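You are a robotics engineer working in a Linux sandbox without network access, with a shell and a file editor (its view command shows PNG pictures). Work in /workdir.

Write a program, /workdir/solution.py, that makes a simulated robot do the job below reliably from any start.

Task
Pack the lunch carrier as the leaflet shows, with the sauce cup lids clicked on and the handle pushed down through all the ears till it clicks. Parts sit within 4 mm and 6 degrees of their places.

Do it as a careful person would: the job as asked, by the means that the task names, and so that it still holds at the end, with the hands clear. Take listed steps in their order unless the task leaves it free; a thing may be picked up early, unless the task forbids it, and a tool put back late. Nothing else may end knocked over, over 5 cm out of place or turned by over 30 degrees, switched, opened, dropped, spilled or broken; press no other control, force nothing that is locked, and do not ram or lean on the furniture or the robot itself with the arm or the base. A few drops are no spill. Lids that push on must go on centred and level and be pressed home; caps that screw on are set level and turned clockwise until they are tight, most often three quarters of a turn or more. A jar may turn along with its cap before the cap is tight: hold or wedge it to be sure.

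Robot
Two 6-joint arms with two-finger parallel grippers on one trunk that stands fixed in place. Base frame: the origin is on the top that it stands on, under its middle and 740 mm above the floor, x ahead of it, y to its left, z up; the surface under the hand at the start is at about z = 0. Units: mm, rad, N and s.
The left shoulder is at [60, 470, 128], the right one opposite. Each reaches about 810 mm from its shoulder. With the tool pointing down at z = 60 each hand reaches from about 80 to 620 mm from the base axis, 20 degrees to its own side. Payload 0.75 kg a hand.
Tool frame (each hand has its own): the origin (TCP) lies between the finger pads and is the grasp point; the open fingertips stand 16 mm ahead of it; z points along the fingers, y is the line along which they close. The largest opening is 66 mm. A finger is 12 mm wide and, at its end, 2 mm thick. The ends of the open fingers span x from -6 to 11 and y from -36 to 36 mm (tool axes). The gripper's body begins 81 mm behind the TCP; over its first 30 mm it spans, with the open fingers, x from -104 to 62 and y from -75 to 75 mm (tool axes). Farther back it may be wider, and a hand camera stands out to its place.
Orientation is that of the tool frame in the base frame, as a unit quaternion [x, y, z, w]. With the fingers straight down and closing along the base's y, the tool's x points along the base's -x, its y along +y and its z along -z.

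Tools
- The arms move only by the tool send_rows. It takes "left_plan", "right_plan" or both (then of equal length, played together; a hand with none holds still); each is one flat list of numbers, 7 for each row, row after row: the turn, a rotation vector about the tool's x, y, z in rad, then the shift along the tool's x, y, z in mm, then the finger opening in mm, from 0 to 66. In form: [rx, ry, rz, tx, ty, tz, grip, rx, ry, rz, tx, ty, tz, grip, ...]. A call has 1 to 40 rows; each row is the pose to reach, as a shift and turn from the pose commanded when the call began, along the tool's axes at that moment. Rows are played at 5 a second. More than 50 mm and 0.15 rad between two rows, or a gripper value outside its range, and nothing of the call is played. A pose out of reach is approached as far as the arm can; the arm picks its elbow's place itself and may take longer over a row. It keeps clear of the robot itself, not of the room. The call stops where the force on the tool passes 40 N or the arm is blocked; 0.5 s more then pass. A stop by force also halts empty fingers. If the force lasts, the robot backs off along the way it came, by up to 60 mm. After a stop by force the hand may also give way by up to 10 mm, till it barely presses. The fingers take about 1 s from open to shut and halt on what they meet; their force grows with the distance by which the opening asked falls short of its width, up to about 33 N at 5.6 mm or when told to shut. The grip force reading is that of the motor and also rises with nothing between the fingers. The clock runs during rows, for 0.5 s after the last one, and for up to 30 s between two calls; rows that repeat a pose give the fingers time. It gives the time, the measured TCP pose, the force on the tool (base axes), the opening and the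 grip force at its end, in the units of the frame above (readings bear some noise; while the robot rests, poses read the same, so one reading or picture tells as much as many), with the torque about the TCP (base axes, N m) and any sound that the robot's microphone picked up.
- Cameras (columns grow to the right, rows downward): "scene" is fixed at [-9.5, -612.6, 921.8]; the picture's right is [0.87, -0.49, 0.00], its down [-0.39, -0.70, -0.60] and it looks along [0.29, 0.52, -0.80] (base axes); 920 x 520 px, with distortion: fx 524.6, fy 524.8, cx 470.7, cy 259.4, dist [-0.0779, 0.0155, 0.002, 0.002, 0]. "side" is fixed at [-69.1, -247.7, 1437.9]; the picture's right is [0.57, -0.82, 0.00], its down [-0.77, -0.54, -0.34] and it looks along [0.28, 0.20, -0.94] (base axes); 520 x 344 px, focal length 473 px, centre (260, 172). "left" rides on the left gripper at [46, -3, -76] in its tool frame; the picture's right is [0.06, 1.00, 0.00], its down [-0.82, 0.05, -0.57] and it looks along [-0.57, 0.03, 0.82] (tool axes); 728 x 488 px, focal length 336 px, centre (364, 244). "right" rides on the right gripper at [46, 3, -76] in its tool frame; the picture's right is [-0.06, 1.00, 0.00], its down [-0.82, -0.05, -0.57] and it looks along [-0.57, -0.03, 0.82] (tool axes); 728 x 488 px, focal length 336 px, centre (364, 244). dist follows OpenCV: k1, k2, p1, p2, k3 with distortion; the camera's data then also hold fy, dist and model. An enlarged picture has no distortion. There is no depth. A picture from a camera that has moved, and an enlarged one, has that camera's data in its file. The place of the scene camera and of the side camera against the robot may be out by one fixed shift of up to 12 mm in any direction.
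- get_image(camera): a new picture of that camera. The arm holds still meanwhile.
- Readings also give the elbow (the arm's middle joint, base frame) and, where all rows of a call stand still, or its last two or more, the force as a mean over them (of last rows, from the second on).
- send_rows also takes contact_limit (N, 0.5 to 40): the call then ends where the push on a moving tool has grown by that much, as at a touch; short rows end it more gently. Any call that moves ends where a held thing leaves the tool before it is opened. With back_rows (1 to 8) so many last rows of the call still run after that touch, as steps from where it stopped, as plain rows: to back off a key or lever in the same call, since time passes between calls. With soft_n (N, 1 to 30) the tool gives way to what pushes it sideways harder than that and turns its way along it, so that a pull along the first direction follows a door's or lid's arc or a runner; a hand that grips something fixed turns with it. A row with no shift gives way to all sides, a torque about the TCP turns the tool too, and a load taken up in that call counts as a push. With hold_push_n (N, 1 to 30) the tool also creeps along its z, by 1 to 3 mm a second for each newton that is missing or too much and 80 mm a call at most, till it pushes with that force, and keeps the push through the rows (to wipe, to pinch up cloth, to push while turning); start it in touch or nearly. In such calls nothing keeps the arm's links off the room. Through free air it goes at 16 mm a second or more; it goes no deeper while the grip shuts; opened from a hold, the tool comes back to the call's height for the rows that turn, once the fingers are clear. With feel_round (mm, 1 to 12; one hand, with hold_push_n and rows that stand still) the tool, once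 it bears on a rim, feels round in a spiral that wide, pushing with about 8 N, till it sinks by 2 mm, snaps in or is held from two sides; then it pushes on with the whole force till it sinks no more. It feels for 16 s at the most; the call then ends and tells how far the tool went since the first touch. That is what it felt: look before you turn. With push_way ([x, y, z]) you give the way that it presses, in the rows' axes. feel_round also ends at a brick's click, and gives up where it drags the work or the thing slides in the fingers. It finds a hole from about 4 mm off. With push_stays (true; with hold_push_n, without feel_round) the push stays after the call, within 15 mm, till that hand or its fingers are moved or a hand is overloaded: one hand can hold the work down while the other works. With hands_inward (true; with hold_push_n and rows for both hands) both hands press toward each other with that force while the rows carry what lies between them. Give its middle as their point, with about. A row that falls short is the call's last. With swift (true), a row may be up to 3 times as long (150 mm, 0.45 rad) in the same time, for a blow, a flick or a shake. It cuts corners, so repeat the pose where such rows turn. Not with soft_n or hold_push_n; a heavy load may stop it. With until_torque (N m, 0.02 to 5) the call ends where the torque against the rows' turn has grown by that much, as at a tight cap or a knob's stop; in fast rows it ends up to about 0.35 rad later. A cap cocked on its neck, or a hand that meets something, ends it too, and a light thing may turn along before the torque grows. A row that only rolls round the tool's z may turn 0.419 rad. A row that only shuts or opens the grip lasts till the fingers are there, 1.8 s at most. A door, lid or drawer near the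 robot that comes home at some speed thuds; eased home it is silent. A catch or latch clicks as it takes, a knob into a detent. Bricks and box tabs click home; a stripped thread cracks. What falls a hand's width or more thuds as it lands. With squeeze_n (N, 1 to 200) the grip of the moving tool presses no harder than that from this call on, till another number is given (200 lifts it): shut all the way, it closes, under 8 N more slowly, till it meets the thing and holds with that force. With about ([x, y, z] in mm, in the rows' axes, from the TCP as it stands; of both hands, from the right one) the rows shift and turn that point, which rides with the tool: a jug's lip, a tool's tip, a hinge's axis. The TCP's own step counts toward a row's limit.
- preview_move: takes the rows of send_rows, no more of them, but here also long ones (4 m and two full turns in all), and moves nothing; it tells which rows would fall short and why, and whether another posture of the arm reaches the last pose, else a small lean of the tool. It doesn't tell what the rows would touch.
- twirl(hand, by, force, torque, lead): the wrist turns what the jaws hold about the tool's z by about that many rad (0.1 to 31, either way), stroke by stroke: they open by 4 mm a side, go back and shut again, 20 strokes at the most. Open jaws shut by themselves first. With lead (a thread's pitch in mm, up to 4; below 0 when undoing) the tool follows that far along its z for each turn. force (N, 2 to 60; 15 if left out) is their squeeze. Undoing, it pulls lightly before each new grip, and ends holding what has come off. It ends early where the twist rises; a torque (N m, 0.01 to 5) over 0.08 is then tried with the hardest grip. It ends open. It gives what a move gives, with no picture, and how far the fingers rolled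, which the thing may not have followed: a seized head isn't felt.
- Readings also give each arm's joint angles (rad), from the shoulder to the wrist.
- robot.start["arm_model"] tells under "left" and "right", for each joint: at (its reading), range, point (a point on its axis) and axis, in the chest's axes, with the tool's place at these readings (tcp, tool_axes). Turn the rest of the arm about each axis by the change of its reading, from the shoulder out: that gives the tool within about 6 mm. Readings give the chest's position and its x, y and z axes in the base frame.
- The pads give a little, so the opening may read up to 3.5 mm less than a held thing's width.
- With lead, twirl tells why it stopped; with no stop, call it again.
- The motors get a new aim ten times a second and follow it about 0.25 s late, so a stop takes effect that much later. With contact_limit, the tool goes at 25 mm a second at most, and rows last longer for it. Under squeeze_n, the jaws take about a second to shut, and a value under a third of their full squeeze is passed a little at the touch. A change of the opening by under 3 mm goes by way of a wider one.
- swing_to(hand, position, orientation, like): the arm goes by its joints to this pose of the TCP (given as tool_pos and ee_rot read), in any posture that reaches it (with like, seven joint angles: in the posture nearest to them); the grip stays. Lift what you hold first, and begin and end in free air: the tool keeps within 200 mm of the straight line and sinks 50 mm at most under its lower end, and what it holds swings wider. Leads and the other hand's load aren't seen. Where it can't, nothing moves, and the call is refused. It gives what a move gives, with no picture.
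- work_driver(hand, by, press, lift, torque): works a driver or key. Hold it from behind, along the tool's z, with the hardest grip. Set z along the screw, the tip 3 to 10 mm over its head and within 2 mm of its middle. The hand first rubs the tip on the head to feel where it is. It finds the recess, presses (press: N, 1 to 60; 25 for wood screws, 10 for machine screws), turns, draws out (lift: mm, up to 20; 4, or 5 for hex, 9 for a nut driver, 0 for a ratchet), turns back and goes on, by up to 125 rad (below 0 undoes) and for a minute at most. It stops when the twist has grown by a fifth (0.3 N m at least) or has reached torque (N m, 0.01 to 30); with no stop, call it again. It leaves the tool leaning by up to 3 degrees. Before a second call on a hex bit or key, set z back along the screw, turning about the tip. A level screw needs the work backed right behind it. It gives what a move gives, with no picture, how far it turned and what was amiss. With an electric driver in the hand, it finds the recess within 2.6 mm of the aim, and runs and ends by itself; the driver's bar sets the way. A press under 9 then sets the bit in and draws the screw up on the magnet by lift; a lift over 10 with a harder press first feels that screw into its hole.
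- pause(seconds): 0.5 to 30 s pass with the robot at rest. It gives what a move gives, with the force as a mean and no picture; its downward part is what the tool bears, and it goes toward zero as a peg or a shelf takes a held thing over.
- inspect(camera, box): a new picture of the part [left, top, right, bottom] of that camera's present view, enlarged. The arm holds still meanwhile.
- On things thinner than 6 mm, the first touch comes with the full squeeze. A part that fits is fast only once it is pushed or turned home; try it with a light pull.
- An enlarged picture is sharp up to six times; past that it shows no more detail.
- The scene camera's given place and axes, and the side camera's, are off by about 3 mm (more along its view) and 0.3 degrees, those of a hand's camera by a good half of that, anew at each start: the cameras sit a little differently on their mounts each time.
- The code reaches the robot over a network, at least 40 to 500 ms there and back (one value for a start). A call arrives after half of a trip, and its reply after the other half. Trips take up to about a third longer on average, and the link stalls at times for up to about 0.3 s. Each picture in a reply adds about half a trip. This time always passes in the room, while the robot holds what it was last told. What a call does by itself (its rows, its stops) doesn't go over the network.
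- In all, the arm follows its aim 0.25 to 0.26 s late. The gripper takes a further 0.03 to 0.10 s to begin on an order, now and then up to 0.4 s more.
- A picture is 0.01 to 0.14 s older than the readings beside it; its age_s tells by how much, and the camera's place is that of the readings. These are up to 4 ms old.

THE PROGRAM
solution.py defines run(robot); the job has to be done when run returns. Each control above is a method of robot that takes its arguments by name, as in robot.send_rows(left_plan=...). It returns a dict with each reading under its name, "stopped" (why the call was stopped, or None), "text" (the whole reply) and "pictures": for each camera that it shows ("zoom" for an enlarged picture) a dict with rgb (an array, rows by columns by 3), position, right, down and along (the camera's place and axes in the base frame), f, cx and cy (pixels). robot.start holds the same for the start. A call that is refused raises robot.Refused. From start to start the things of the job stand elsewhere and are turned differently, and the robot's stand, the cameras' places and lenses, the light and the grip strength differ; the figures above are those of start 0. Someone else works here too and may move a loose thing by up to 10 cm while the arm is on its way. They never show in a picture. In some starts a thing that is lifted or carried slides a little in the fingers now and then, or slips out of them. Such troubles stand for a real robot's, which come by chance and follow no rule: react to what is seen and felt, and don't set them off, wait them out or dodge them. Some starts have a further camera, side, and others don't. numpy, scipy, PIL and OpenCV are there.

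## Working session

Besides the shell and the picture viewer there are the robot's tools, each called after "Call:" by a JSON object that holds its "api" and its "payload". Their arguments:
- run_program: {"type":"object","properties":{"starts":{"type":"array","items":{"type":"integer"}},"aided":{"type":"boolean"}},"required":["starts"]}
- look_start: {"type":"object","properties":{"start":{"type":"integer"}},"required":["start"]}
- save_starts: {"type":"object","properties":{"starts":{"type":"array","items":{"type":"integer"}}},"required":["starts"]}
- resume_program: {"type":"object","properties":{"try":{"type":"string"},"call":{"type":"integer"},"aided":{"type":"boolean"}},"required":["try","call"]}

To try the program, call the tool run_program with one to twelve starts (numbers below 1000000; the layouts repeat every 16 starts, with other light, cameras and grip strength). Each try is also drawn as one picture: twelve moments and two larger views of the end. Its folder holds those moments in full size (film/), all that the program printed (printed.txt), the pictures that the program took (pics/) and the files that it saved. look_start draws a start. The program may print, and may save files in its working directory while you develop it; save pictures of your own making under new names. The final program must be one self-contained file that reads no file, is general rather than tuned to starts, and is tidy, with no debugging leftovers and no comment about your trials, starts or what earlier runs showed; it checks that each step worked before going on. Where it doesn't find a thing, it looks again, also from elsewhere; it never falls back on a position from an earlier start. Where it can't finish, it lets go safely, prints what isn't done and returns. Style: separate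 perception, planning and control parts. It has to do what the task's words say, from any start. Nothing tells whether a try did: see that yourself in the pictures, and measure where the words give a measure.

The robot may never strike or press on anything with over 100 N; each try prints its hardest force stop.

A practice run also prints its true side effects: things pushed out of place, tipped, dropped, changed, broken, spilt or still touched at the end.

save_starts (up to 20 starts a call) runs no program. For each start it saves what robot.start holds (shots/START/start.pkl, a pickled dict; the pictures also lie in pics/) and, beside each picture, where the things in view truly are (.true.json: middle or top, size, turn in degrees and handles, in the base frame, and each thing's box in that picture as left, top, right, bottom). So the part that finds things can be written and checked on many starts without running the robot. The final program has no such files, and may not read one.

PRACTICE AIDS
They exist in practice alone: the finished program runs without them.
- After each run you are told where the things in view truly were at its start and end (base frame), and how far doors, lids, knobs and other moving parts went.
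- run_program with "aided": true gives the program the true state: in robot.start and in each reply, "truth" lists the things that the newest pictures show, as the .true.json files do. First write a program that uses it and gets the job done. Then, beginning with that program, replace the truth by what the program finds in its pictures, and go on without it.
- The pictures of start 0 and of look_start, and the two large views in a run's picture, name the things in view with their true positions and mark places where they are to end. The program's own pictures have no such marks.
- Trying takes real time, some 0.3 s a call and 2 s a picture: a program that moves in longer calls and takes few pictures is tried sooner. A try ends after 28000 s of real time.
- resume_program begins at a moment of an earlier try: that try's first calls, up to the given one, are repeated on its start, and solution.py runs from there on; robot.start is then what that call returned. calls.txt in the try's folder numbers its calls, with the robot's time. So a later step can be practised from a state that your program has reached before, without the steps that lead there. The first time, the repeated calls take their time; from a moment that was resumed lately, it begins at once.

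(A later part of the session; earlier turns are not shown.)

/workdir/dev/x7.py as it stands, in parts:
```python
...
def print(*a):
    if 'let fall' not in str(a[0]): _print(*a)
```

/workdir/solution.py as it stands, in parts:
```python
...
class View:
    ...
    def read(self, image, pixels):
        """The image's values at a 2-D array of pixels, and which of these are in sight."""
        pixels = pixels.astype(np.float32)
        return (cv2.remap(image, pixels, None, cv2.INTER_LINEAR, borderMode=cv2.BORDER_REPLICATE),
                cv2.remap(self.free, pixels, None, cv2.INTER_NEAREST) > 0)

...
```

View /workdir/view/a.png

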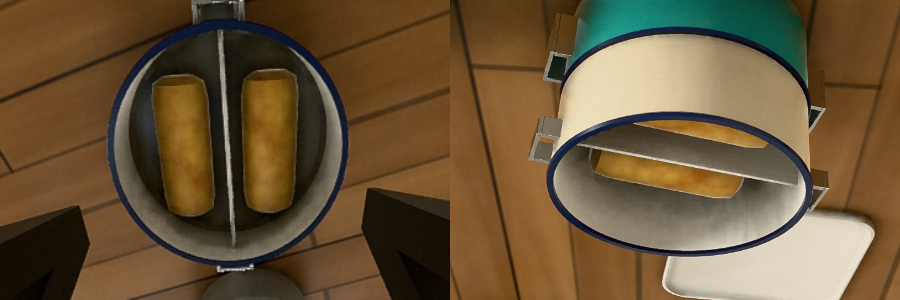

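Call:
{"api": "run_program", "payload": {"starts": [99,100,101,102,103,104,105,106,107,108,109,110]}}

```text
start 99: the program ran to its end; ended at 1011 s after 520 calls; force stops 0; side effects: none; picture: runs/046_start99/film.png
truly, at the start (base frame, mm): teal tin middle [288.0, -77.0, 26.0], turned -90.0 degrees; cream tin middle [193.0, 148.0, 26.0], turned -69.0 degrees; yellow tin middle [432.0, 71.0, 26.0], turned -90.0 degrees; tin lid middle [466.0, -377.0, 17.0], turned 33.0 degrees; sauce cup middle [409.0, 285.0, 16.0], turned -136.0 degrees; spring roll middle [215.0, -376.0, 13.0], turned -176.0 degrees; sauce cup middle [327.0, 293.0, 16.0], turned 10.0 degrees; spring roll middle [142.0, -86.0, 13.0], turned 33.0 degrees; sauce cup lid middle [354.0, 199.0, 6.0], turned -111.0 degrees; sauce cup lid middle [233.0, 338.0, 6.0], turned -139.0 degrees; carrier handle middle [444.0, -175.0, 107.0], turned -82.0 degrees; square dish middle [257.0, -245.0, 4.0], turned -90.0 degrees; leaflet middle [638.0, 119.0, 133.0], turned -89.0 degrees; handle holder middle [447.0, -175.0, 25.0], turned -82.0 degrees
truly, at the end (base frame, mm): teal tin middle [242.0, -3.0, 26.0], turned -21.0 degrees; cream tin middle [241.0, -4.0, 72.0], turned -20.0 degrees; yellow tin middle [241.0, -3.0, 118.0], turned 160.0 degrees; tin lid middle [241.0, -2.0, 155.0], turned 87.0 degrees; sauce cup middle [234.0, -30.0, 23.0], turned 140.0 degrees; spring roll middle [231.0, -26.0, 66.0], turned 158.0 degrees; sauce cup middle [251.0, 23.0, 23.0], turned -71.0 degrees; spring roll middle [249.0, 19.0, 66.0], turned 159.0 degrees; sauce cup lid middle [234.0, -30.0, 36.0], turned -176.0 degrees; sauce cup lid middle [251.0, 23.0, 36.0], turned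 140.0 degrees; carrier handle middle [242.0, -3.0, 117.0], turned -20.0 degrees; square dish middle [257.0, -245.0, 4.0], turned -90.0 degrees; handle holder middle [447.0, -175.0, 25.0], turned -82.0 degrees
Trying again: stopped in row 29 (right hand): the held thing left the tool; the commanded pose is now the measured one

start 100: the program ran to its end; ended at 814 s after 414 calls; force stops 0; side effects: none; picture: runs/046_start100/film.png
truly, at the start (base frame, mm): teal tin middle [243.0, -42.0, 26.0], turned -76.0 degrees; cream tin middle [219.0, 134.0, 26.0], turned 91.0 degrees; yellow tin middle [426.0, 83.0, 26.0], turned 68.0 degrees; tin lid middle [485.0, -368.0, 17.0], turned -55.0 degrees; sauce cup middle [328.0, 353.0, 16.0], turned 160.0 degrees; spring roll middle [283.0, -377.0, 13.0], turned 29.0 degrees; sauce cup middle [358.0, 279.0, 16.0], turned 91.0 degrees; spring roll middle [303.0, -227.0, 17.0], turned 109.0 degrees; sauce cup lid middle [487.0, 298.0, 6.0], turned -100.0 degrees; sauce cup lid middle [173.0, 264.0, 6.0], turned -145.0 degrees; carrier handle middle [426.0, -125.0, 107.0], turned -113.0 degrees; square dish middle [266.0, -257.0, 4.0], turned -87.0 degrees; leaflet middle [652.0, 253.0, 133.0], turned -87.0 degrees
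truly, at the end (base frame, mm): teal tin middle [188.0, -40.0, 26.0], turned -17.0 degrees; cream tin middle [188.0, -41.0, 72.0], turned -17.0 degrees; yellow tin middle [188.0, -42.0, 118.0], turned -17.0 degrees; tin lid middle [188.0, -41.0, 155.0], turned 2.0 degrees; sauce cup middle [197.0, -12.0, 23.0], turned 81.0 degrees; spring roll middle [179.0, -65.0, 66.0], turned 162.0 degrees; sauce cup middle [180.0, -67.0, 23.0], turned 29.0 degrees; spring roll middle [195.0, -18.0, 66.0], turned 162.0 degrees; sauce cup lid middle [180.0, -67.0, 36.0], turned -72.0 degrees; sauce cup lid middle [197.0, -12.0, 36.0], turned 168.0 degrees; carrier handle middle [188.0, -40.0, 117.0], turned -17.0 degrees; square dish middle [266.0, -257.0, 4.0], turned -87.0 degrees

start 101: the program ran to its end; ended at 902 s after 482 calls; force stops 0; side effects: none; picture: runs/046_start101/film.png
truly, at the start (base frame, mm): teal tin middle [286.0, -76.0, 26.0], turned -85.0 degrees; cream tin middle [167.0, 138.0, 26.0], turned -5.0 degrees; yellow tin middle [353.0, 93.0, 26.0], turned 84.0 degrees; tin lid middle [486.0, -393.0, 17.0], turned 139.0 degrees; sauce cup middle [353.0, 382.0, 16.0], turned -116.0 degrees; spring roll middle [89.0, -227.0, 13.0], turned -120.0 degrees; sauce cup middle [332.0, 238.0, 16.0], turned -103.0 degrees; spring roll middle [125.0, -53.0, 13.0], turned 35.0 degrees; sauce cup lid middle [434.0, 260.0, 6.0], turned -53.0 degrees; sauce cup lid middle [86.0, 321.0, 6.0], turned -21.0 degrees; carrier handle middle [475.0, -169.0, 107.0], turned -79.0 degrees; square dish middle [257.0, -245.0, 4.0], turned -90.0 degrees; handle holder middle [477.0, -168.0, 25.0], turned -79.0 degrees; leaflet middle [625.0,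 190.0, 133.0], turned -93.0 degrees
truly, at the end (base frame, mm): teal tin middle [240.0, -1.0, 26.0], turned -21.0 degrees; cream tin middle [240.0, -1.0, 72.0], turned -21.0 degrees; yellow tin middle [241.0, -2.0, 118.0], turned 158.0 degrees; tin lid middle [241.0, -2.0, 155.0], turned -168.0 degrees; sauce cup middle [231.0, -26.0, 23.0], turned 148.0 degrees; spring roll middle [230.0, -23.0, 66.0], turned -22.0 degrees; sauce cup middle [250.0, 25.0, 23.0], turned -153.0 degrees; spring roll middle [250.0, 21.0, 66.0], turned 158.0 degrees; sauce cup lid middle [231.0, -26.0, 36.0], turned -135.0 degrees; sauce cup lid middle [250.0, 25.0, 36.0], turned -57.0 degrees; carrier handle middle [240.0, -1.0, 117.0], turned -22.0 degrees; square dish middle [257.0, -245.0, 4.0], turned -90.0 degrees; handle holder middle [476.0, -168.0, 25.0], turned -79.0 degrees
Trying again: stopped in row 38 (right hand): the held thing left the tool; the commanded pose is now the measured one

start 102: the program ran to its end; ended at 675 s after 400 calls; force stops 0; side effects: none; picture: runs/046_start102/film.png
truly, at the start (base frame, mm): teal tin middle [260.0, -72.0, 26.0], turned -93.0 degrees; cream tin middle [183.0, 162.0, 26.0], turned 73.0 degrees; yellow tin middle [410.0, 15.0, 26.0], turned -97.0 degrees; tin lid middle [382.0, -470.0, 17.0], turned -42.0 degrees; sauce cup middle [423.0, 294.0, 16.0], turned -150.0 degrees; spring roll middle [144.0, -322.0, 13.0], turned -81.0 degrees; sauce cup middle [317.0, 233.0, 16.0], turned -38.0 degrees; spring roll middle [139.0, -55.0, 13.0], turned 93.0 degrees; sauce cup lid middle [442.0, 145.0, 6.0], turned -61.0 degrees; sauce cup lid middle [173.0, 361.0, 6.0], turned -10.0 degrees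; carrier handle middle [397.0, -184.0, 107.0], turned -91.0 degrees; handle holder middle [399.0, -184.0, 25.0], turned -91.0 degrees; square dish middle [257.0, -245.0, 4.0], turned -90.0 degrees; leaflet middle [632.0, 276.0, 133.0], turned -97.0 degrees
truly, at the end (base frame, mm): teal tin middle [248.0, 12.0, 26.0], turned -22.0 degrees; cream tin middle [247.0, 12.0, 72.0], turned 158.0 degrees; yellow tin middle [248.0, 13.0, 118.0], turned 158.0 degrees; tin lid middle [247.0, 14.0, 155.0], turned 26.0 degrees; sauce cup middle [259.0, 39.0, 23.0], turned 128.0 degrees; spring roll middle [237.0, -10.0, 66.0], turned -23.0 degrees; sauce cup middle [236.0, -15.0, 23.0], turned -118.0 degrees; spring roll middle [256.0, 35.0, 66.0], turned 157.0 degrees; sauce cup lid middle [236.0, -15.0, 36.0], turned -68.0 degrees; carrier handle middle [248.0, 12.0, 117.0], turned -22.0 degrees; square dish middle [257.0, -245.0, 4.0], turned -90.0 degrees; handle holder middle [399.0, -184.0, 25.0], turned -91.0 degrees

start 103: the program ran to its end; ended at 707 s after 397 calls; force stops 0; side effects: none; picture: runs/046_start103/film.png
truly, at the start (base frame, mm): teal tin middle [181.0, -75.0, 26.0], turned -28.0 degrees; cream tin middle [163.0, 140.0, 26.0], turned -172.0 degrees; yellow tin middle [379.0, 122.0, 26.0], turned -89.0 degrees; tin lid middle [536.0, -386.0, 17.0], turned 61.0 degrees; sauce cup middle [316.0, 261.0, 16.0], turned -121.0 degrees; spring roll middle [82.0, -263.0, 13.0], turned -4.0 degrees; sauce cup middle [479.0, 290.0, 16.0], turned 86.0 degrees; spring roll middle [277.0, -279.0, 17.0], turned -41.0 degrees; sauce cup lid middle [400.0, 293.0, 6.0], turned -108.0 degrees; sauce cup lid middle [202.0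, 343.0, 6.0], turned -83.0 degrees; carrier handle middle [425.0, -159.0, 107.0], turned -88.0 degrees; square dish middle [278.0, -259.0, 4.0], turned -82.0 degrees; leaflet middle [660.0, 143.0, 133.0], turned -92.0 degrees
truly, at the end (base frame, mm): teal tin middle [194.0, -25.0, 26.0], turned -17.0 degrees; cream tin middle [194.0, -25.0, 72.0], turned 163.0 degrees; yellow tin middle [195.0, -26.0, 118.0], turned -16.0 degrees; tin lid middle [195.0, -25.0, 155.0], turned 119.0 degrees; sauce cup middle [185.0, -50.0, 23.0], turned 147.0 degrees; spring roll middle [188.0, -46.0, 66.0], turned 163.0 degrees; sauce cup middle [202.0, 2.0, 23.0], turned 10.0 degrees; spring roll middle [203.0, -2.0, 66.0], turned -18.0 degrees; sauce cup lid middle [185.0, -50.0, 36.0], turned 160.0 degrees; sauce cup lid middle [202.0, 2.0, 36.0], turned -144.0 degrees; carrier handle middle [194.0, -25.0, 117.0], turned -16.0 degrees; square dish middle [278.0, -259.0, 4.0], turned -82.0 degrees; handle holder middle [428.0, -159.0, 25.0], turned -88.0 degrees

start 104: the program ran to its end; ended at 1006 s after 576 calls; force stops 0; side effects: none; picture: runs/046_start104/film.png
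truly, at the start (base frame, mm): teal tin middle [163.0, -78.0, 26.0], turned 156.0 degrees; cream tin middle [151.0, 106.0, 26.0], turned -103.0 degrees; yellow tin middle [448.0, 121.0, 26.0], turned 131.0 degrees; tin lid middle [449.0, -334.0, 17.0], turned 93.0 degrees; sauce cup middle [166.0, 320.0, 16.0], turned -126.0 degrees; spring roll middle [96.0, -226.0, 13.0], turned -164.0 degrees; sauce cup middle [375.0, 315.0, 16.0], turned 108.0 degrees; spring roll middle [312.0, -260.0, 17.0], turned -70.0 degrees; sauce cup lid middle [474.0, 325.0, 6.0], turned -7.0 degrees; sauce cup lid middle [280.0, 204.0, 6.0], turned 168.0 degrees; carrier handle middle [483.0, -152.0, 107.0], turned -108.0 degrees; square dish middle [271.0, -252.0, 4.0], turned -89.0 degrees; leaflet middle [674.0, 203.0, 133.0], turned -91.0 degrees
truly, at the end (base frame, mm): teal tin middle [267.0, -6.0, 26.0], turned -25.0 degrees; cream tin middle [267.0, -7.0, 72.0], turned -24.0 degrees; yellow tin middle [267.0, -7.0, 118.0], turned 155.0 degrees; tin lid middle [268.0, -6.0, 155.0], turned 128.0 degrees; sauce cup middle [278.0, 20.0, 23.0], turned 178.0 degrees; spring roll middle [256.0, -30.0, 66.0], turned -26.0 degrees; sauce cup middle [254.0, -31.0, 23.0], turned 23.0 degrees; spring roll middle [278.0, 15.0, 66.0], turned -24.0 degrees; sauce cup lid middle [278.0, 20.0, 36.0], turned -108.0 degrees; sauce cup lid middle [254.0, -31.0, 36.0], turned 98.0 degrees; carrier handle middle [267.0, -6.0, 117.0], turned -24.0 degrees; square dish middle [271.0, -252.0, 4.0], turned -89.0 degrees; handle holder middle [485.0, -152.0, 25.0], turned -108.0 degrees
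Trying again: stopped in row 18 (right hand): the held thing left the tool; the commanded pose is now the measured one
Trying again: the spring roll is not to be seen

start 105: the program ran to its end; ended at 730 s after 430 calls; force stops 0; side effects: none; picture: runs/046_start105/film.png
truly, at the start (base frame, mm): teal tin middle [225.0, -68.0, 26.0], turned -90.0 degrees; cream tin middle [181.0, 121.0, 26.0], turned -98.0 degrees; yellow tin middle [446.0, 74.0, 26.0], turned -147.0 degrees; tin lid middle [534.0, -383.0, 17.0], turned 112.0 degrees; sauce cup middle [163.0, 253.0, 16.0], turned -60.0 degrees; spring roll middle [293.0, -272.0, 17.0], turned -165.0 degrees; sauce cup middle [318.0, 309.0, 16.0], turned -116.0 degrees; spring roll middle [110.0, -197.0, 13.0], turned -152.0 degrees; sauce cup lid middle [236.0, 401.0, 6.0], turned 123.0 degrees; sauce cup lid middle [445.0, 218.0, 6.0], turned 153.0 degrees; carrier handle middle [427.0, -184.0, 107.0], turned -103.0 degrees; square dish middle [260.0, -229.0, 4.0], turned -81.0 degrees; leaflet middle [676.0, 158.0, 133.0], turned -89.0 degrees; handle holder middle [429.0, -185.0, 25.0], turned -103.0 degrees
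truly, at the end (base frame, mm): teal tin middle [240.0, -14.0, 26.0], turned 156.0 degrees; cream tin middle [240.0, -15.0, 72.0], turned -23.0 degrees; yellow tin middle [240.0, -15.0, 118.0], turned 157.0 degrees; tin lid middle [241.0, -15.0, 155.0], turned 163.0 degrees; sauce cup middle [228.0, -39.0, 23.0], turned -114.0 degrees; spring roll middle [251.0, 7.0, 66.0], turned -24.0 degrees; sauce cup middle [251.0, 11.0, 23.0], turned 160.0 degrees; spring roll middle [232.0, -37.0, 66.0], turned 156.0 degrees; sauce cup lid middle [228.0, -39.0, 36.0], turned 32.0 degrees; sauce cup lid middle [251.0, 11.0, 36.0], turned 99.0 degrees; carrier handle middle [240.0, -14.0, 117.0], turned -23.0 degrees; square dish middle [260.0, -229.0, 4.0], turned -81.0 degrees; handle holder middle [428.0, -185.0, 25.0], turned -103.0 degrees

start 106: the program ran to its end; ended at 714 s after 399 calls; force stops 0; side effects: none; picture: runs/046_start106/film.png
truly, at the start (base frame, mm): teal tin middle [281.0, -92.0, 26.0], turned -88.0 degrees; cream tin middle [248.0, 104.0, 26.0], turned -73.0 degrees; yellow tin middle [462.0, 57.0, 26.0], turned -98.0 degrees; tin lid middle [415.0, -412.0, 17.0], turned -140.0 degrees; sauce cup middle [413.0, 385.0, 16.0], turned -165.0 degrees; spring roll middle [147.0, -240.0, 13.0], turned 104.0 degrees; sauce cup middle [266.0, 434.0, 16.0], turned -130.0 degrees; spring roll middle [123.0, -130.0, 13.0], turned -102.0 degrees; sauce cup lid middle [480.0, 251.0, 6.0], turned 153.0 degrees; sauce cup lid middle [355.0, 265.0, 6.0], turned -27.0 degrees; carrier handle middle [422.0, -169.0, 107.0], turned -75.0 degrees; square dish middle [257.0, -245.0, 4.0], turned -90.0 degrees; leaflet middle [662.0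, 158.0, 133.0], turned -92.0 degrees; handle holder middle [424.0, -168.0, 25.0], turned -75.0 degrees
truly, at the end (base frame, mm): teal tin middle [148.0, -4.0, 26.0], turned 169.0 degrees; cream tin middle [148.0, -5.0, 72.0], turned -12.0 degrees; yellow tin middle [147.0, -5.0, 118.0], turned 169.0 degrees; tin lid middle [146.0, -5.0, 155.0], turned -76.0 degrees; sauce cup middle [143.0, -32.0, 23.0], turned 110.0 degrees; spring roll middle [143.0, -28.0, 66.0], turned -11.0 degrees; sauce cup middle [154.0, 24.0, 23.0], turned 142.0 degrees; spring roll middle [150.0, 19.0, 66.0], turned 172.0 degrees; sauce cup lid middle [143.0, -32.0, 36.0], turned 97.0 degrees; sauce cup lid middle [154.0, 24.0, 36.0], turned -98.0 degrees; carrier handle middle [148.0, -4.0, 117.0], turned -11.0 degrees; square dish middle [257.0, -245.0, 4.0], turned -90.0 degrees; handle holder middle [423.0, -168.0, 25.0], turned -75.0 degrees

start 107: the program ran to its end; ended at 785 s after 428 calls; force stops 0; side effects: none; picture: runs/046_start107/film.png
truly, at the start (base frame, mm): teal tin middle [224.0, -47.0, 26.0], turned 86.0 degrees; cream tin middle [125.0, 151.0, 26.0], turned 38.0 degrees; yellow tin middle [433.0, 53.0, 26.0], turned -95.0 degrees; tin lid middle [384.0, -466.0, 17.0], turned 59.0 degrees; sauce cup middle [308.0, 148.0, 16.0], turned 49.0 degrees; spring roll middle [110.0, -262.0, 13.0], turned -19.0 degrees; sauce cup middle [286.0, 415.0, 16.0], turned 162.0 degrees; spring roll middle [257.0, -235.0, 17.0], turned 162.0 degrees; sauce cup lid middle [141.0, 327.0, 6.0], turned 55.0 degrees; sauce cup lid middle [428.0, 277.0, 6.0], turned 45.0 degrees; carrier handle middle [457.0, -171.0, 107.0], turned -95.0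 degrees; square dish middle [274.0, -265.0, 4.0], turned -69.0 degrees; leaflet middle [655.0, 118.0, 133.0], turned -95.0 degrees
truly, at the end (base frame, mm): teal tin middle [205.0, 1.0, 26.0], turned -17.0 degrees; cream tin middle [206.0, 1.0, 72.0], turned -17.0 degrees; yellow tin middle [204.0, 1.0, 118.0], turned 163.0 degrees; tin lid middle [204.0, 1.0, 155.0], turned 133.0 degrees; sauce cup middle [214.0, 28.0, 23.0], turned 3.0 degrees; spring roll middle [199.0, -21.0, 66.0], turned -17.0 degrees; sauce cup middle [196.0, -26.0, 23.0], turned 70.0 degrees; spring roll middle [213.0, 24.0, 66.0], turned 163.0 degrees; sauce cup lid middle [196.0, -26.0, 36.0], turned 8.0 degrees; sauce cup lid middle [214.0, 28.0, 36.0], turned -32.0 degrees; carrier handle middle [205.0, 1.0, 117.0], turned -16.0 degrees; square dish middle [274.0, -265.0, 4.0], turned -69.0 degrees; handle holder middle [459.0, -171.0, 25.0], turned -95.0 degrees

start 108: the program ran to its end; ended at 749 s after 405 calls; force stops 0; side effects: none; picture: runs/046_start108/film.png
truly, at the start (base frame, mm): teal tin middle [206.0, -64.0, 26.0], turned 8.0 degrees; cream tin middle [180.0, 123.0, 26.0], turned -66.0 degrees; yellow tin middle [440.0, 52.0, 26.0], turned 21.0 degrees; tin lid middle [427.0, -458.0, 17.0], turned -146.0 degrees; sauce cup middle [327.0, 256.0, 16.0], turned 176.0 degrees; spring roll middle [259.0, -276.0, 17.0], turned 82.0 degrees; sauce cup middle [125.0, 254.0, 16.0], turned 179.0 degrees; spring roll middle [251.0, -404.0, 13.0], turned 158.0 degrees; sauce cup lid middle [409.0, 295.0, 6.0], turned -72.0 degrees; sauce cup lid middle [300.0, 405.0, 6.0], turned 91.0 degrees; carrier handle middle [411.0, -172.0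, 107.0], turned -69.0 degrees; handle holder middle [413.0, -171.0, 25.0], turned -69.0 degrees; square dish middle [226.0, -262.0, 4.0], turned -96.0 degrees
truly, at the end (base frame, mm): teal tin middle [198.0, -42.0, 26.0], turned 163.0 degrees; cream tin middle [198.0, -42.0, 72.0], turned -17.0 degrees; yellow tin middle [198.0, -41.0, 118.0], turned -16.0 degrees; tin lid middle [197.0, -40.0, 155.0], turned -73.0 degrees; sauce cup middle [190.0, -70.0, 23.0], turned 83.0 degrees; spring roll middle [191.0, -65.0, 66.0], turned 162.0 degrees; sauce cup middle [206.0, -16.0, 23.0], turned 148.0 degrees; sauce cup lid middle [190.0, -70.0, 36.0], turned -167.0 degrees; sauce cup lid middle [206.0, -16.0, 36.0], turned 0.0 degrees; carrier handle middle [198.0, -42.0, 117.0], turned -17.0 degrees; square dish middle [226.0, -262.0, 4.0], turned -96.0 degrees; handle holder middle [413.0, -172.0, 25.0], turned -69.0 degrees

start 109: the program ran to its end; ended at 832 s after 405 calls; force stops 0; side effects: none; picture: runs/046_start109/film.png
truly, at the start (base frame, mm): teal tin middle [230.0, -63.0, 26.0], turned 143.0 degrees; cream tin middle [293.0, 119.0, 26.0], turned 96.0 degrees; yellow tin middle [453.0, 68.0, 26.0], turned -104.0 degrees; tin lid middle [522.0, -352.0, 17.0], turned -52.0 degrees; sauce cup middle [283.0, 382.0, 16.0], turned -135.0 degrees; spring roll middle [57.0, -104.0, 13.0], turned 44.0 degrees; sauce cup middle [325.0, 237.0, 16.0], turned -6.0 degrees; spring roll middle [382.0, -359.0, 13.0], turned 74.0 degrees; sauce cup lid middle [433.0, 391.0, 6.0], turned 147.0 degrees; sauce cup lid middle [73.0, 257.0, 6.0], turned 23.0 degrees; carrier handle middle [438.0, -151.0, 107.0], turned -82.0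 degrees; square dish middle [257.0, -245.0, 4.0], turned -90.0 degrees; leaflet middle [651.0, 231.0, 133.0], turned -87.0 degrees
truly, at the end (base frame, mm): teal tin middle [184.0, -6.0, 26.0], turned 165.0 degrees; cream tin middle [184.0, -6.0, 72.0], turned 165.0 degrees; yellow tin middle [183.0, -7.0, 118.0], turned 165.0 degrees; tin lid middle [184.0, -5.0, 155.0], turned 69.0 degrees; sauce cup middle [191.0, 22.0, 23.0], turned 134.0 degrees; spring roll middle [192.0, 16.0, 66.0], turned -15.0 degrees; sauce cup middle [177.0, -34.0, 23.0], turned 9.0 degrees; spring roll middle [177.0, -29.0, 66.0], turned 164.0 degrees; sauce cup lid middle [191.0, 22.0, 36.0], turned 57.0 degrees; sauce cup lid middle [177.0, -34.0, 36.0], turned 7.0 degrees; carrier handle middle [184.0, -6.0, 117.0], turned -15.0 degrees; square dish middle [257.0, -245.0, 4.0], turned -90.0 degrees; handle holder middle [440.0, -151.0, 25.0], turned -82.0 degrees

start 110: the program ran to its end; ended at 775 s after 459 calls; force stops 0; side effects: none; picture: runs/046_start110/film.png
truly, at the start (base frame, mm): teal tin middle [227.0, -20.0, 26.0], turned 20.0 degrees; cream tin middle [171.0, 169.0, 26.0], turned -63.0 degrees; yellow tin middle [436.0, 87.0, 26.0], turned 157.0 degrees; tin lid middle [508.0, -342.0, 17.0], turned 11.0 degrees; sauce cup middle [386.0, 290.0, 16.0], turned 111.0 degrees; spring roll middle [90.0, -166.0, 13.0], turned -29.0 degrees; sauce cup middle [314.0, 219.0, 16.0], turned -99.0 degrees; spring roll middle [73.0, -243.0, 13.0], turned -171.0 degrees; sauce cup lid middle [298.0, 330.0, 6.0], turned 57.0 degrees; sauce cup lid middle [472.0, 259.0, 6.0], turned -13.0 degrees; carrier handle middle [457.0, -109.0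, 107.0], turned -98.0 degrees; leaflet middle [658.0, 235.0, 133.0], turned -95.0 degrees; square dish middle [257.0, -195.0, 4.0], turned -90.0 degrees
truly, at the end (base frame, mm): teal tin middle [196.0, -3.0, 26.0], turned -18.0 degrees; cream tin middle [197.0, -4.0, 72.0], turned -18.0 degrees; yellow tin middle [197.0, -2.0, 118.0], turned 163.0 degrees; tin lid middle [197.0, -1.0, 155.0], turned 68.0 degrees; sauce cup middle [205.0, 24.0, 23.0], turned 3.0 degrees; spring roll middle [204.0, 19.0, 66.0], turned 162.0 degrees; sauce cup middle [187.0, -31.0, 23.0], turned 164.0 degrees; spring roll middle [191.0, -28.0, 66.0], turned 162.0 degrees; sauce cup lid middle [205.0, 24.0, 36.0], turned -19.0 degrees; sauce cup lid middle [187.0, -31.0, 36.0], turned -75.0 degrees; carrier handle middle [196.0, -3.0, 117.0], turned -17.0 degrees; square dish middle [257.0, -195.0, 4.0], turned -90.0 degrees
Trying again: not to be seen: spring roll
```

```bash
cd /workdir; cat > dev/j46.py <<'E'
import numpy as np
D = {
77: ([(203,-24,164),(202,-25,165),(201,-25,165)],(201,-23),[(195,-51),(211,3)],[(195,-48,164),(210,-1,164)],(203,-24,-15)),
88: ([(255,-21,-24),(255,-21,-23),(256,-20,158)],(257,-20),[(266,4),(244,-46)],[(245,-43,-24),(263,2,-25)],(255,-21,-22)),
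89: ([(246,-17,158),(246,-17,-22),(246,-17,158)],(246,-17),[(236,-44),(258,8)],[(255,5,-22),(237,-40,158)],(246,-17,-21)),
90: ([(143,-3,169),(143,-5,-10),(143,-5,169)],(143,-3),[(138,-32),(148,25)],[(140,-30,-10),(147,19,169)],(143,-3,-10)),
91: ([(196,-16,-17),(196,-17,163),(195,-17,163)],(194,-16),[(203,13),(187,-42)],[(203,5,-17),(188,-39,163)],(196,-16,-16)),
92: ([(168,-30,166),(168,-31,-14),(169,-32,-14)],(169,-30),[(161,-57),(176,-3)],[(174,-8,164)],(168,-30,-14)),
93: ([(200,-21,163),(200,-21,164),(200,-20,164)],(199,-19),[(192,-47),(208,6)],[(191,-45,163),(206,3,163)],(200,-21,-16)),
94: ([(204,-5,-17),(204,-5,-17),(203,-5,145)],(203,-5),[(212,21),(195,-31)],[(211,19,160),(196,-27,163)],(204,-5,-17)),
95: ([(197,-5,-17),(197,-6,163),(197,-6,163)],(196,-4),[(189,-31),(205,21)],[(189,-28,163),(205,16,162)],(197,-5,-17)),
96: ([(278,-11,-25),(278,-12,-25),(277,-13,-24)],(278,-12),[(265,-36),(291,14)],[(268,-34,-25),(288,10,-25)],(278,-11,-24)),
97: ([(236,3,-20),(236,4,160),(236,3,160)],(236,5),[(245,29),(225,-25)],[(228,-18,160),(245,27,160)],(236,3,-20)),
98: ([(192,-1,-16),(191,-1,-16),(191,0,165)],(192,1),[(199,27),(183,-28)],[(185,-25,164),(197,22,-16)],(192,-1,-16)),
99: ([(242,-3,-21),(241,-4,-20),(241,-3,160)],(241,-2),[(234,-30),(251,23)],[(231,-26,158),(249,19,159)],(242,-3,-20)),
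100: ([(188,-40,-17),(188,-41,-17),(188,-42,-17)],(188,-41),[(197,-12),(180,-67)],[(179,-65,162),(195,-18,162)],(188,-40,-17)),
101: ([(240,-1,-21),(240,-1,-21),(241,-2,158)],(241,-2),[(231,-26),(250,25)],[(230,-23,-22),(250,21,158)],(240,-1,-22)),
102: ([(248,12,-22),(247,12,158),(248,13,158)],(247,14),[(259,39),(236,-15)],[(237,-10,-23),(256,35,157)],(248,12,-22)),
103: ([(194,-25,-17),(194,-25,163),(195,-26,-16)],(195,-25),[(185,-50),(202,2)],[(188,-46,163),(203,-2,-18)],(194,-25,-16)),
104: ([(267,-6,-25),(267,-7,-24),(267,-7,155)],(268,-6),[(278,20),(254,-31)],[(256,-30,-26),(278,15,-24)],(267,-6,-24)),
105: ([(240,-14,156),(240,-15,-23),(240,-15,157)],(241,-15),[(228,-39),(251,11)],[(251,7,-24),(232,-37,156)],(240,-14,-23)),
106: ([(148,-4,169),(148,-5,-12),(147,-5,169)],(146,-5),[(143,-32),(154,24)],[(143,-28,-11),(150,19,172)],(148,-4,-11)),
107: ([(205,1,-17),(206,1,-17),(204,1,163)],(204,1),[(214,28),(196,-26)],[(199,-21,-17),(213,24,163)],(205,1,-16)),
108: ([(198,-42,163),(198,-42,-17),(198,-41,-16)],(197,-40),[(190,-70),(206,-16)],[(191,-65,162)],(198,-42,-17)),
109: ([(184,-6,165),(184,-6,165),(183,-7,165)],(184,-5),[(191,22),(177,-34)],[(192,16,-15),(177,-29,164)],(184,-6,-15)),
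110: ([(196,-3,-18),(197,-4,-18),(197,-2,163)],(197,-1),[(205,24),(187,-31)],[(204,19,162),(191,-28,162)],(196,-3,-17))}
E
tail -5 dev/j32.py >> dev/j46.py; python3 dev/j46.py
for s in 102 108; do ls runs/046_start$s/pics/*.png | xargs -n1 basename | sed 's/.png//; s/_zoom/z/; s/_right/r/; s/_left/l/' | tail -78 | head -52 | tr '\n' ' '; echo; done
```

```text
77 tins 2.2 cups [0.3, 0.3] rolls [0.8, 2.0] turn 1
88 tins 1.4 cups [0.7, 0.7] rolls [0.6, 1.6] turn 2
89 tins 0.0 cups [1.1, 1.8] rolls [0.3, 0.7] turn 1
90 tins 2.0 cups [1.6, 0.6] rolls [1.8, 0.4] turn 1
91 tins 1.4 cups [2.5, 1.1] rolls [1.0, 1.4] turn 1
92 tins 2.2 cups [0.3, 1.2] rolls [0.3] turn 2
93 tins 1.4 cups [0.8, 0.3] rolls [2.6, 1.1] turn 1
94 tins 1.0 cups [0.8, 1.1] rolls [1.0, 1.4] turn 18
95 tins 2.2 cups [0.8, 0.8] rolls [1.4, 1.4] turn 1
96 tins 2.2 cups [1.2, 1.2] rolls [0.3, 0.3] turn 1
97 tins 2.0 cups [0.7, 2.2] rolls [0.6, 0.9] turn 0
98 tins 1.4 cups [1.3, 1.3] rolls [1.1, 0.6] turn 1
99 tins 1.4 cups [2.2, 1.0] rolls [1.9, 0.5] turn 2
100 tins 2.0 cups [1.5, 0.3] rolls [2.2, 0.1] turn 1
101 tins 1.4 cups [1.5, 0.1] rolls [1.5, 1.5] turn 1
102 tins 1.4 cups [1.2, 1.8] rolls [1.0, 0.7] turn 1
103 tins 1.4 cups [2.0, 0.3] rolls [2.2, 2.0] turn 1
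104 tins 1.4 cups [1.0, 1.2] rolls [1.6, 1.2] turn 2
105 tins 1.0 cups [0.8, 0.7] rolls [1.6, 1.4] turn 1
106 tins 1.4 cups [0.6, 0.8] rolls [0.5, 3.0] turn 4
107 tins 2.0 cups [0.8, 0.8] rolls [1.0, 0.1] turn 1
108 tins 1.4 cups [1.2, 0.8] rolls [0.1] turn 1
109 tins 2.2 cups [1.0, 1.0] rolls [2.1, 0.8] turn 1
110 tins 2.0 cups [0.5, 1.4] rolls [0.5, 1.8] turn 1
148z 155l 156z 159l 163l 172l 173z 177l 178z 187l 188z 191l 196l 205l 206z 210l 211z 220l 221z 224l 227l 236l 237z 243l 244z 250r 253l 254z 258l 261r 265r 275r 276z 280r 281z 288r 289z 292r 296r 305r 306z 310r 311z 317r 318z 322r 325l 329l 342l 343z 347l 348z 
147l 150l 154l 157l 160l 171l 172z 178l 179z 191l 192z 196l 199l 208l 209z 215l 216z 226l 227z 231l 234l 243l 244z 249l 250z 257r 260l 261z 264l 267r 271r 281r 282z 286r 287z 293r 294z 297r 301r 311r 312z 318r 319z 325r 326z 330r 333l 336l 348l 349z 354l 355z 
```

```bash
cd /workdir; md5sum solution.py; python3 - <<'E'
import cv2, numpy as np
R=lambda p: cv2.imread('runs/046_start'+p+'.png')
ims=[R('102/pics/220_left')[0:244,182:546],R('102/pics/221_zoom'),R('108/pics/325_right')[0:244,182:546],R('110/pics/'+sorted(f for f in __import__('os').listdir('runs/046_start110/pics') if f.endswith('zoom.png'))[-1][:-4])]
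cv2.imwrite('view/a.png', np.hstack([cv2.resize(a,(360,240),interpolation=cv2.INTER_AREA) for a in ims]))
E
```

```text
df987e386eebcdc5391eb0c677446b59  solution.py
```

View /workdir/view/a.png

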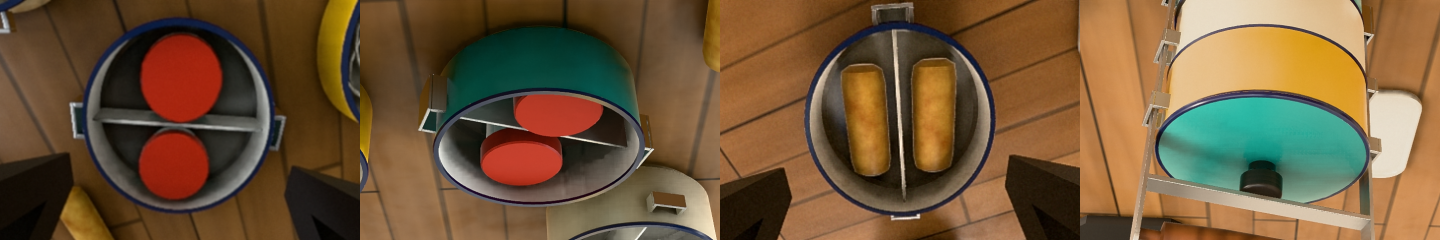

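```bash
cd /workdir; md5sum solution.py; cat src/*.py | md5sum; wc -l solution.py; awk 'length>120' solution.py | wc -l; head -16 solution.py; grep -n -i "truth\|open(\|pickle\|imwrite\|debug\|trial\|TODO" solution.py; grep -n "print(" solution.py; grep -n "^ *#" solution.py | grep -v "====" ; python3 - <<'E'
import ast, re
s = open('solution.py').read()
names = {n.name for n in ast.walk(ast.parse(s)) if isinstance(n, (ast.FunctionDef, ast.ClassDef))}
print('unused:', [n for n in names if len(re.findall(r'\b%s\b' % n, s)) < 2 and not n.startswith('__')])
E
```

```text
df987e386eebcdc5391eb0c677446b59  solution.py
df987e386eebcdc5391eb0c677446b59  -
2193 solution.py
0
"""Packs the lunch carrier in the leaflet's order with two soft, roughly calibrated arms.

The seams of the table top serve as a ruler: every hand picture is registered to them, which
calibrates the arms as they work. Each part is looked at before it is gripped, in the hand and
after it is set down, and a step is repeated where it did not work.

Parts: geometry, perception, planning, control, the job. Units: mm, rad, N.
"""
import copy

import cv2
import numpy as np
from scipy.optimize import fmin
from scipy.spatial.transform import Rotation

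# The table and the robot.
1861:            print(f"Trying again: {trouble}")
1880:                    print(f"The {arm.side} hand may not be clear: {trouble}")
2191:        print(f"Stopped: {trouble}. Not done: " + ", ".join(part.name for part in job.scene.to_do()) + ".")
2193:        print(f"The {part.name} may not sit right.")
16:# The table and the robot.
28:# Geometry
269:# Perception: pictures and the table
511:# Perception: the parts
1307:# Planning
1378:    # Poses of the left hand, mirrored for the right: place, heading of the camera, lean and its heading.
1597:# Control
1824:# The job
1882:    # Looking
1961:    # Moving
2098:    # The steps
unused: []
```

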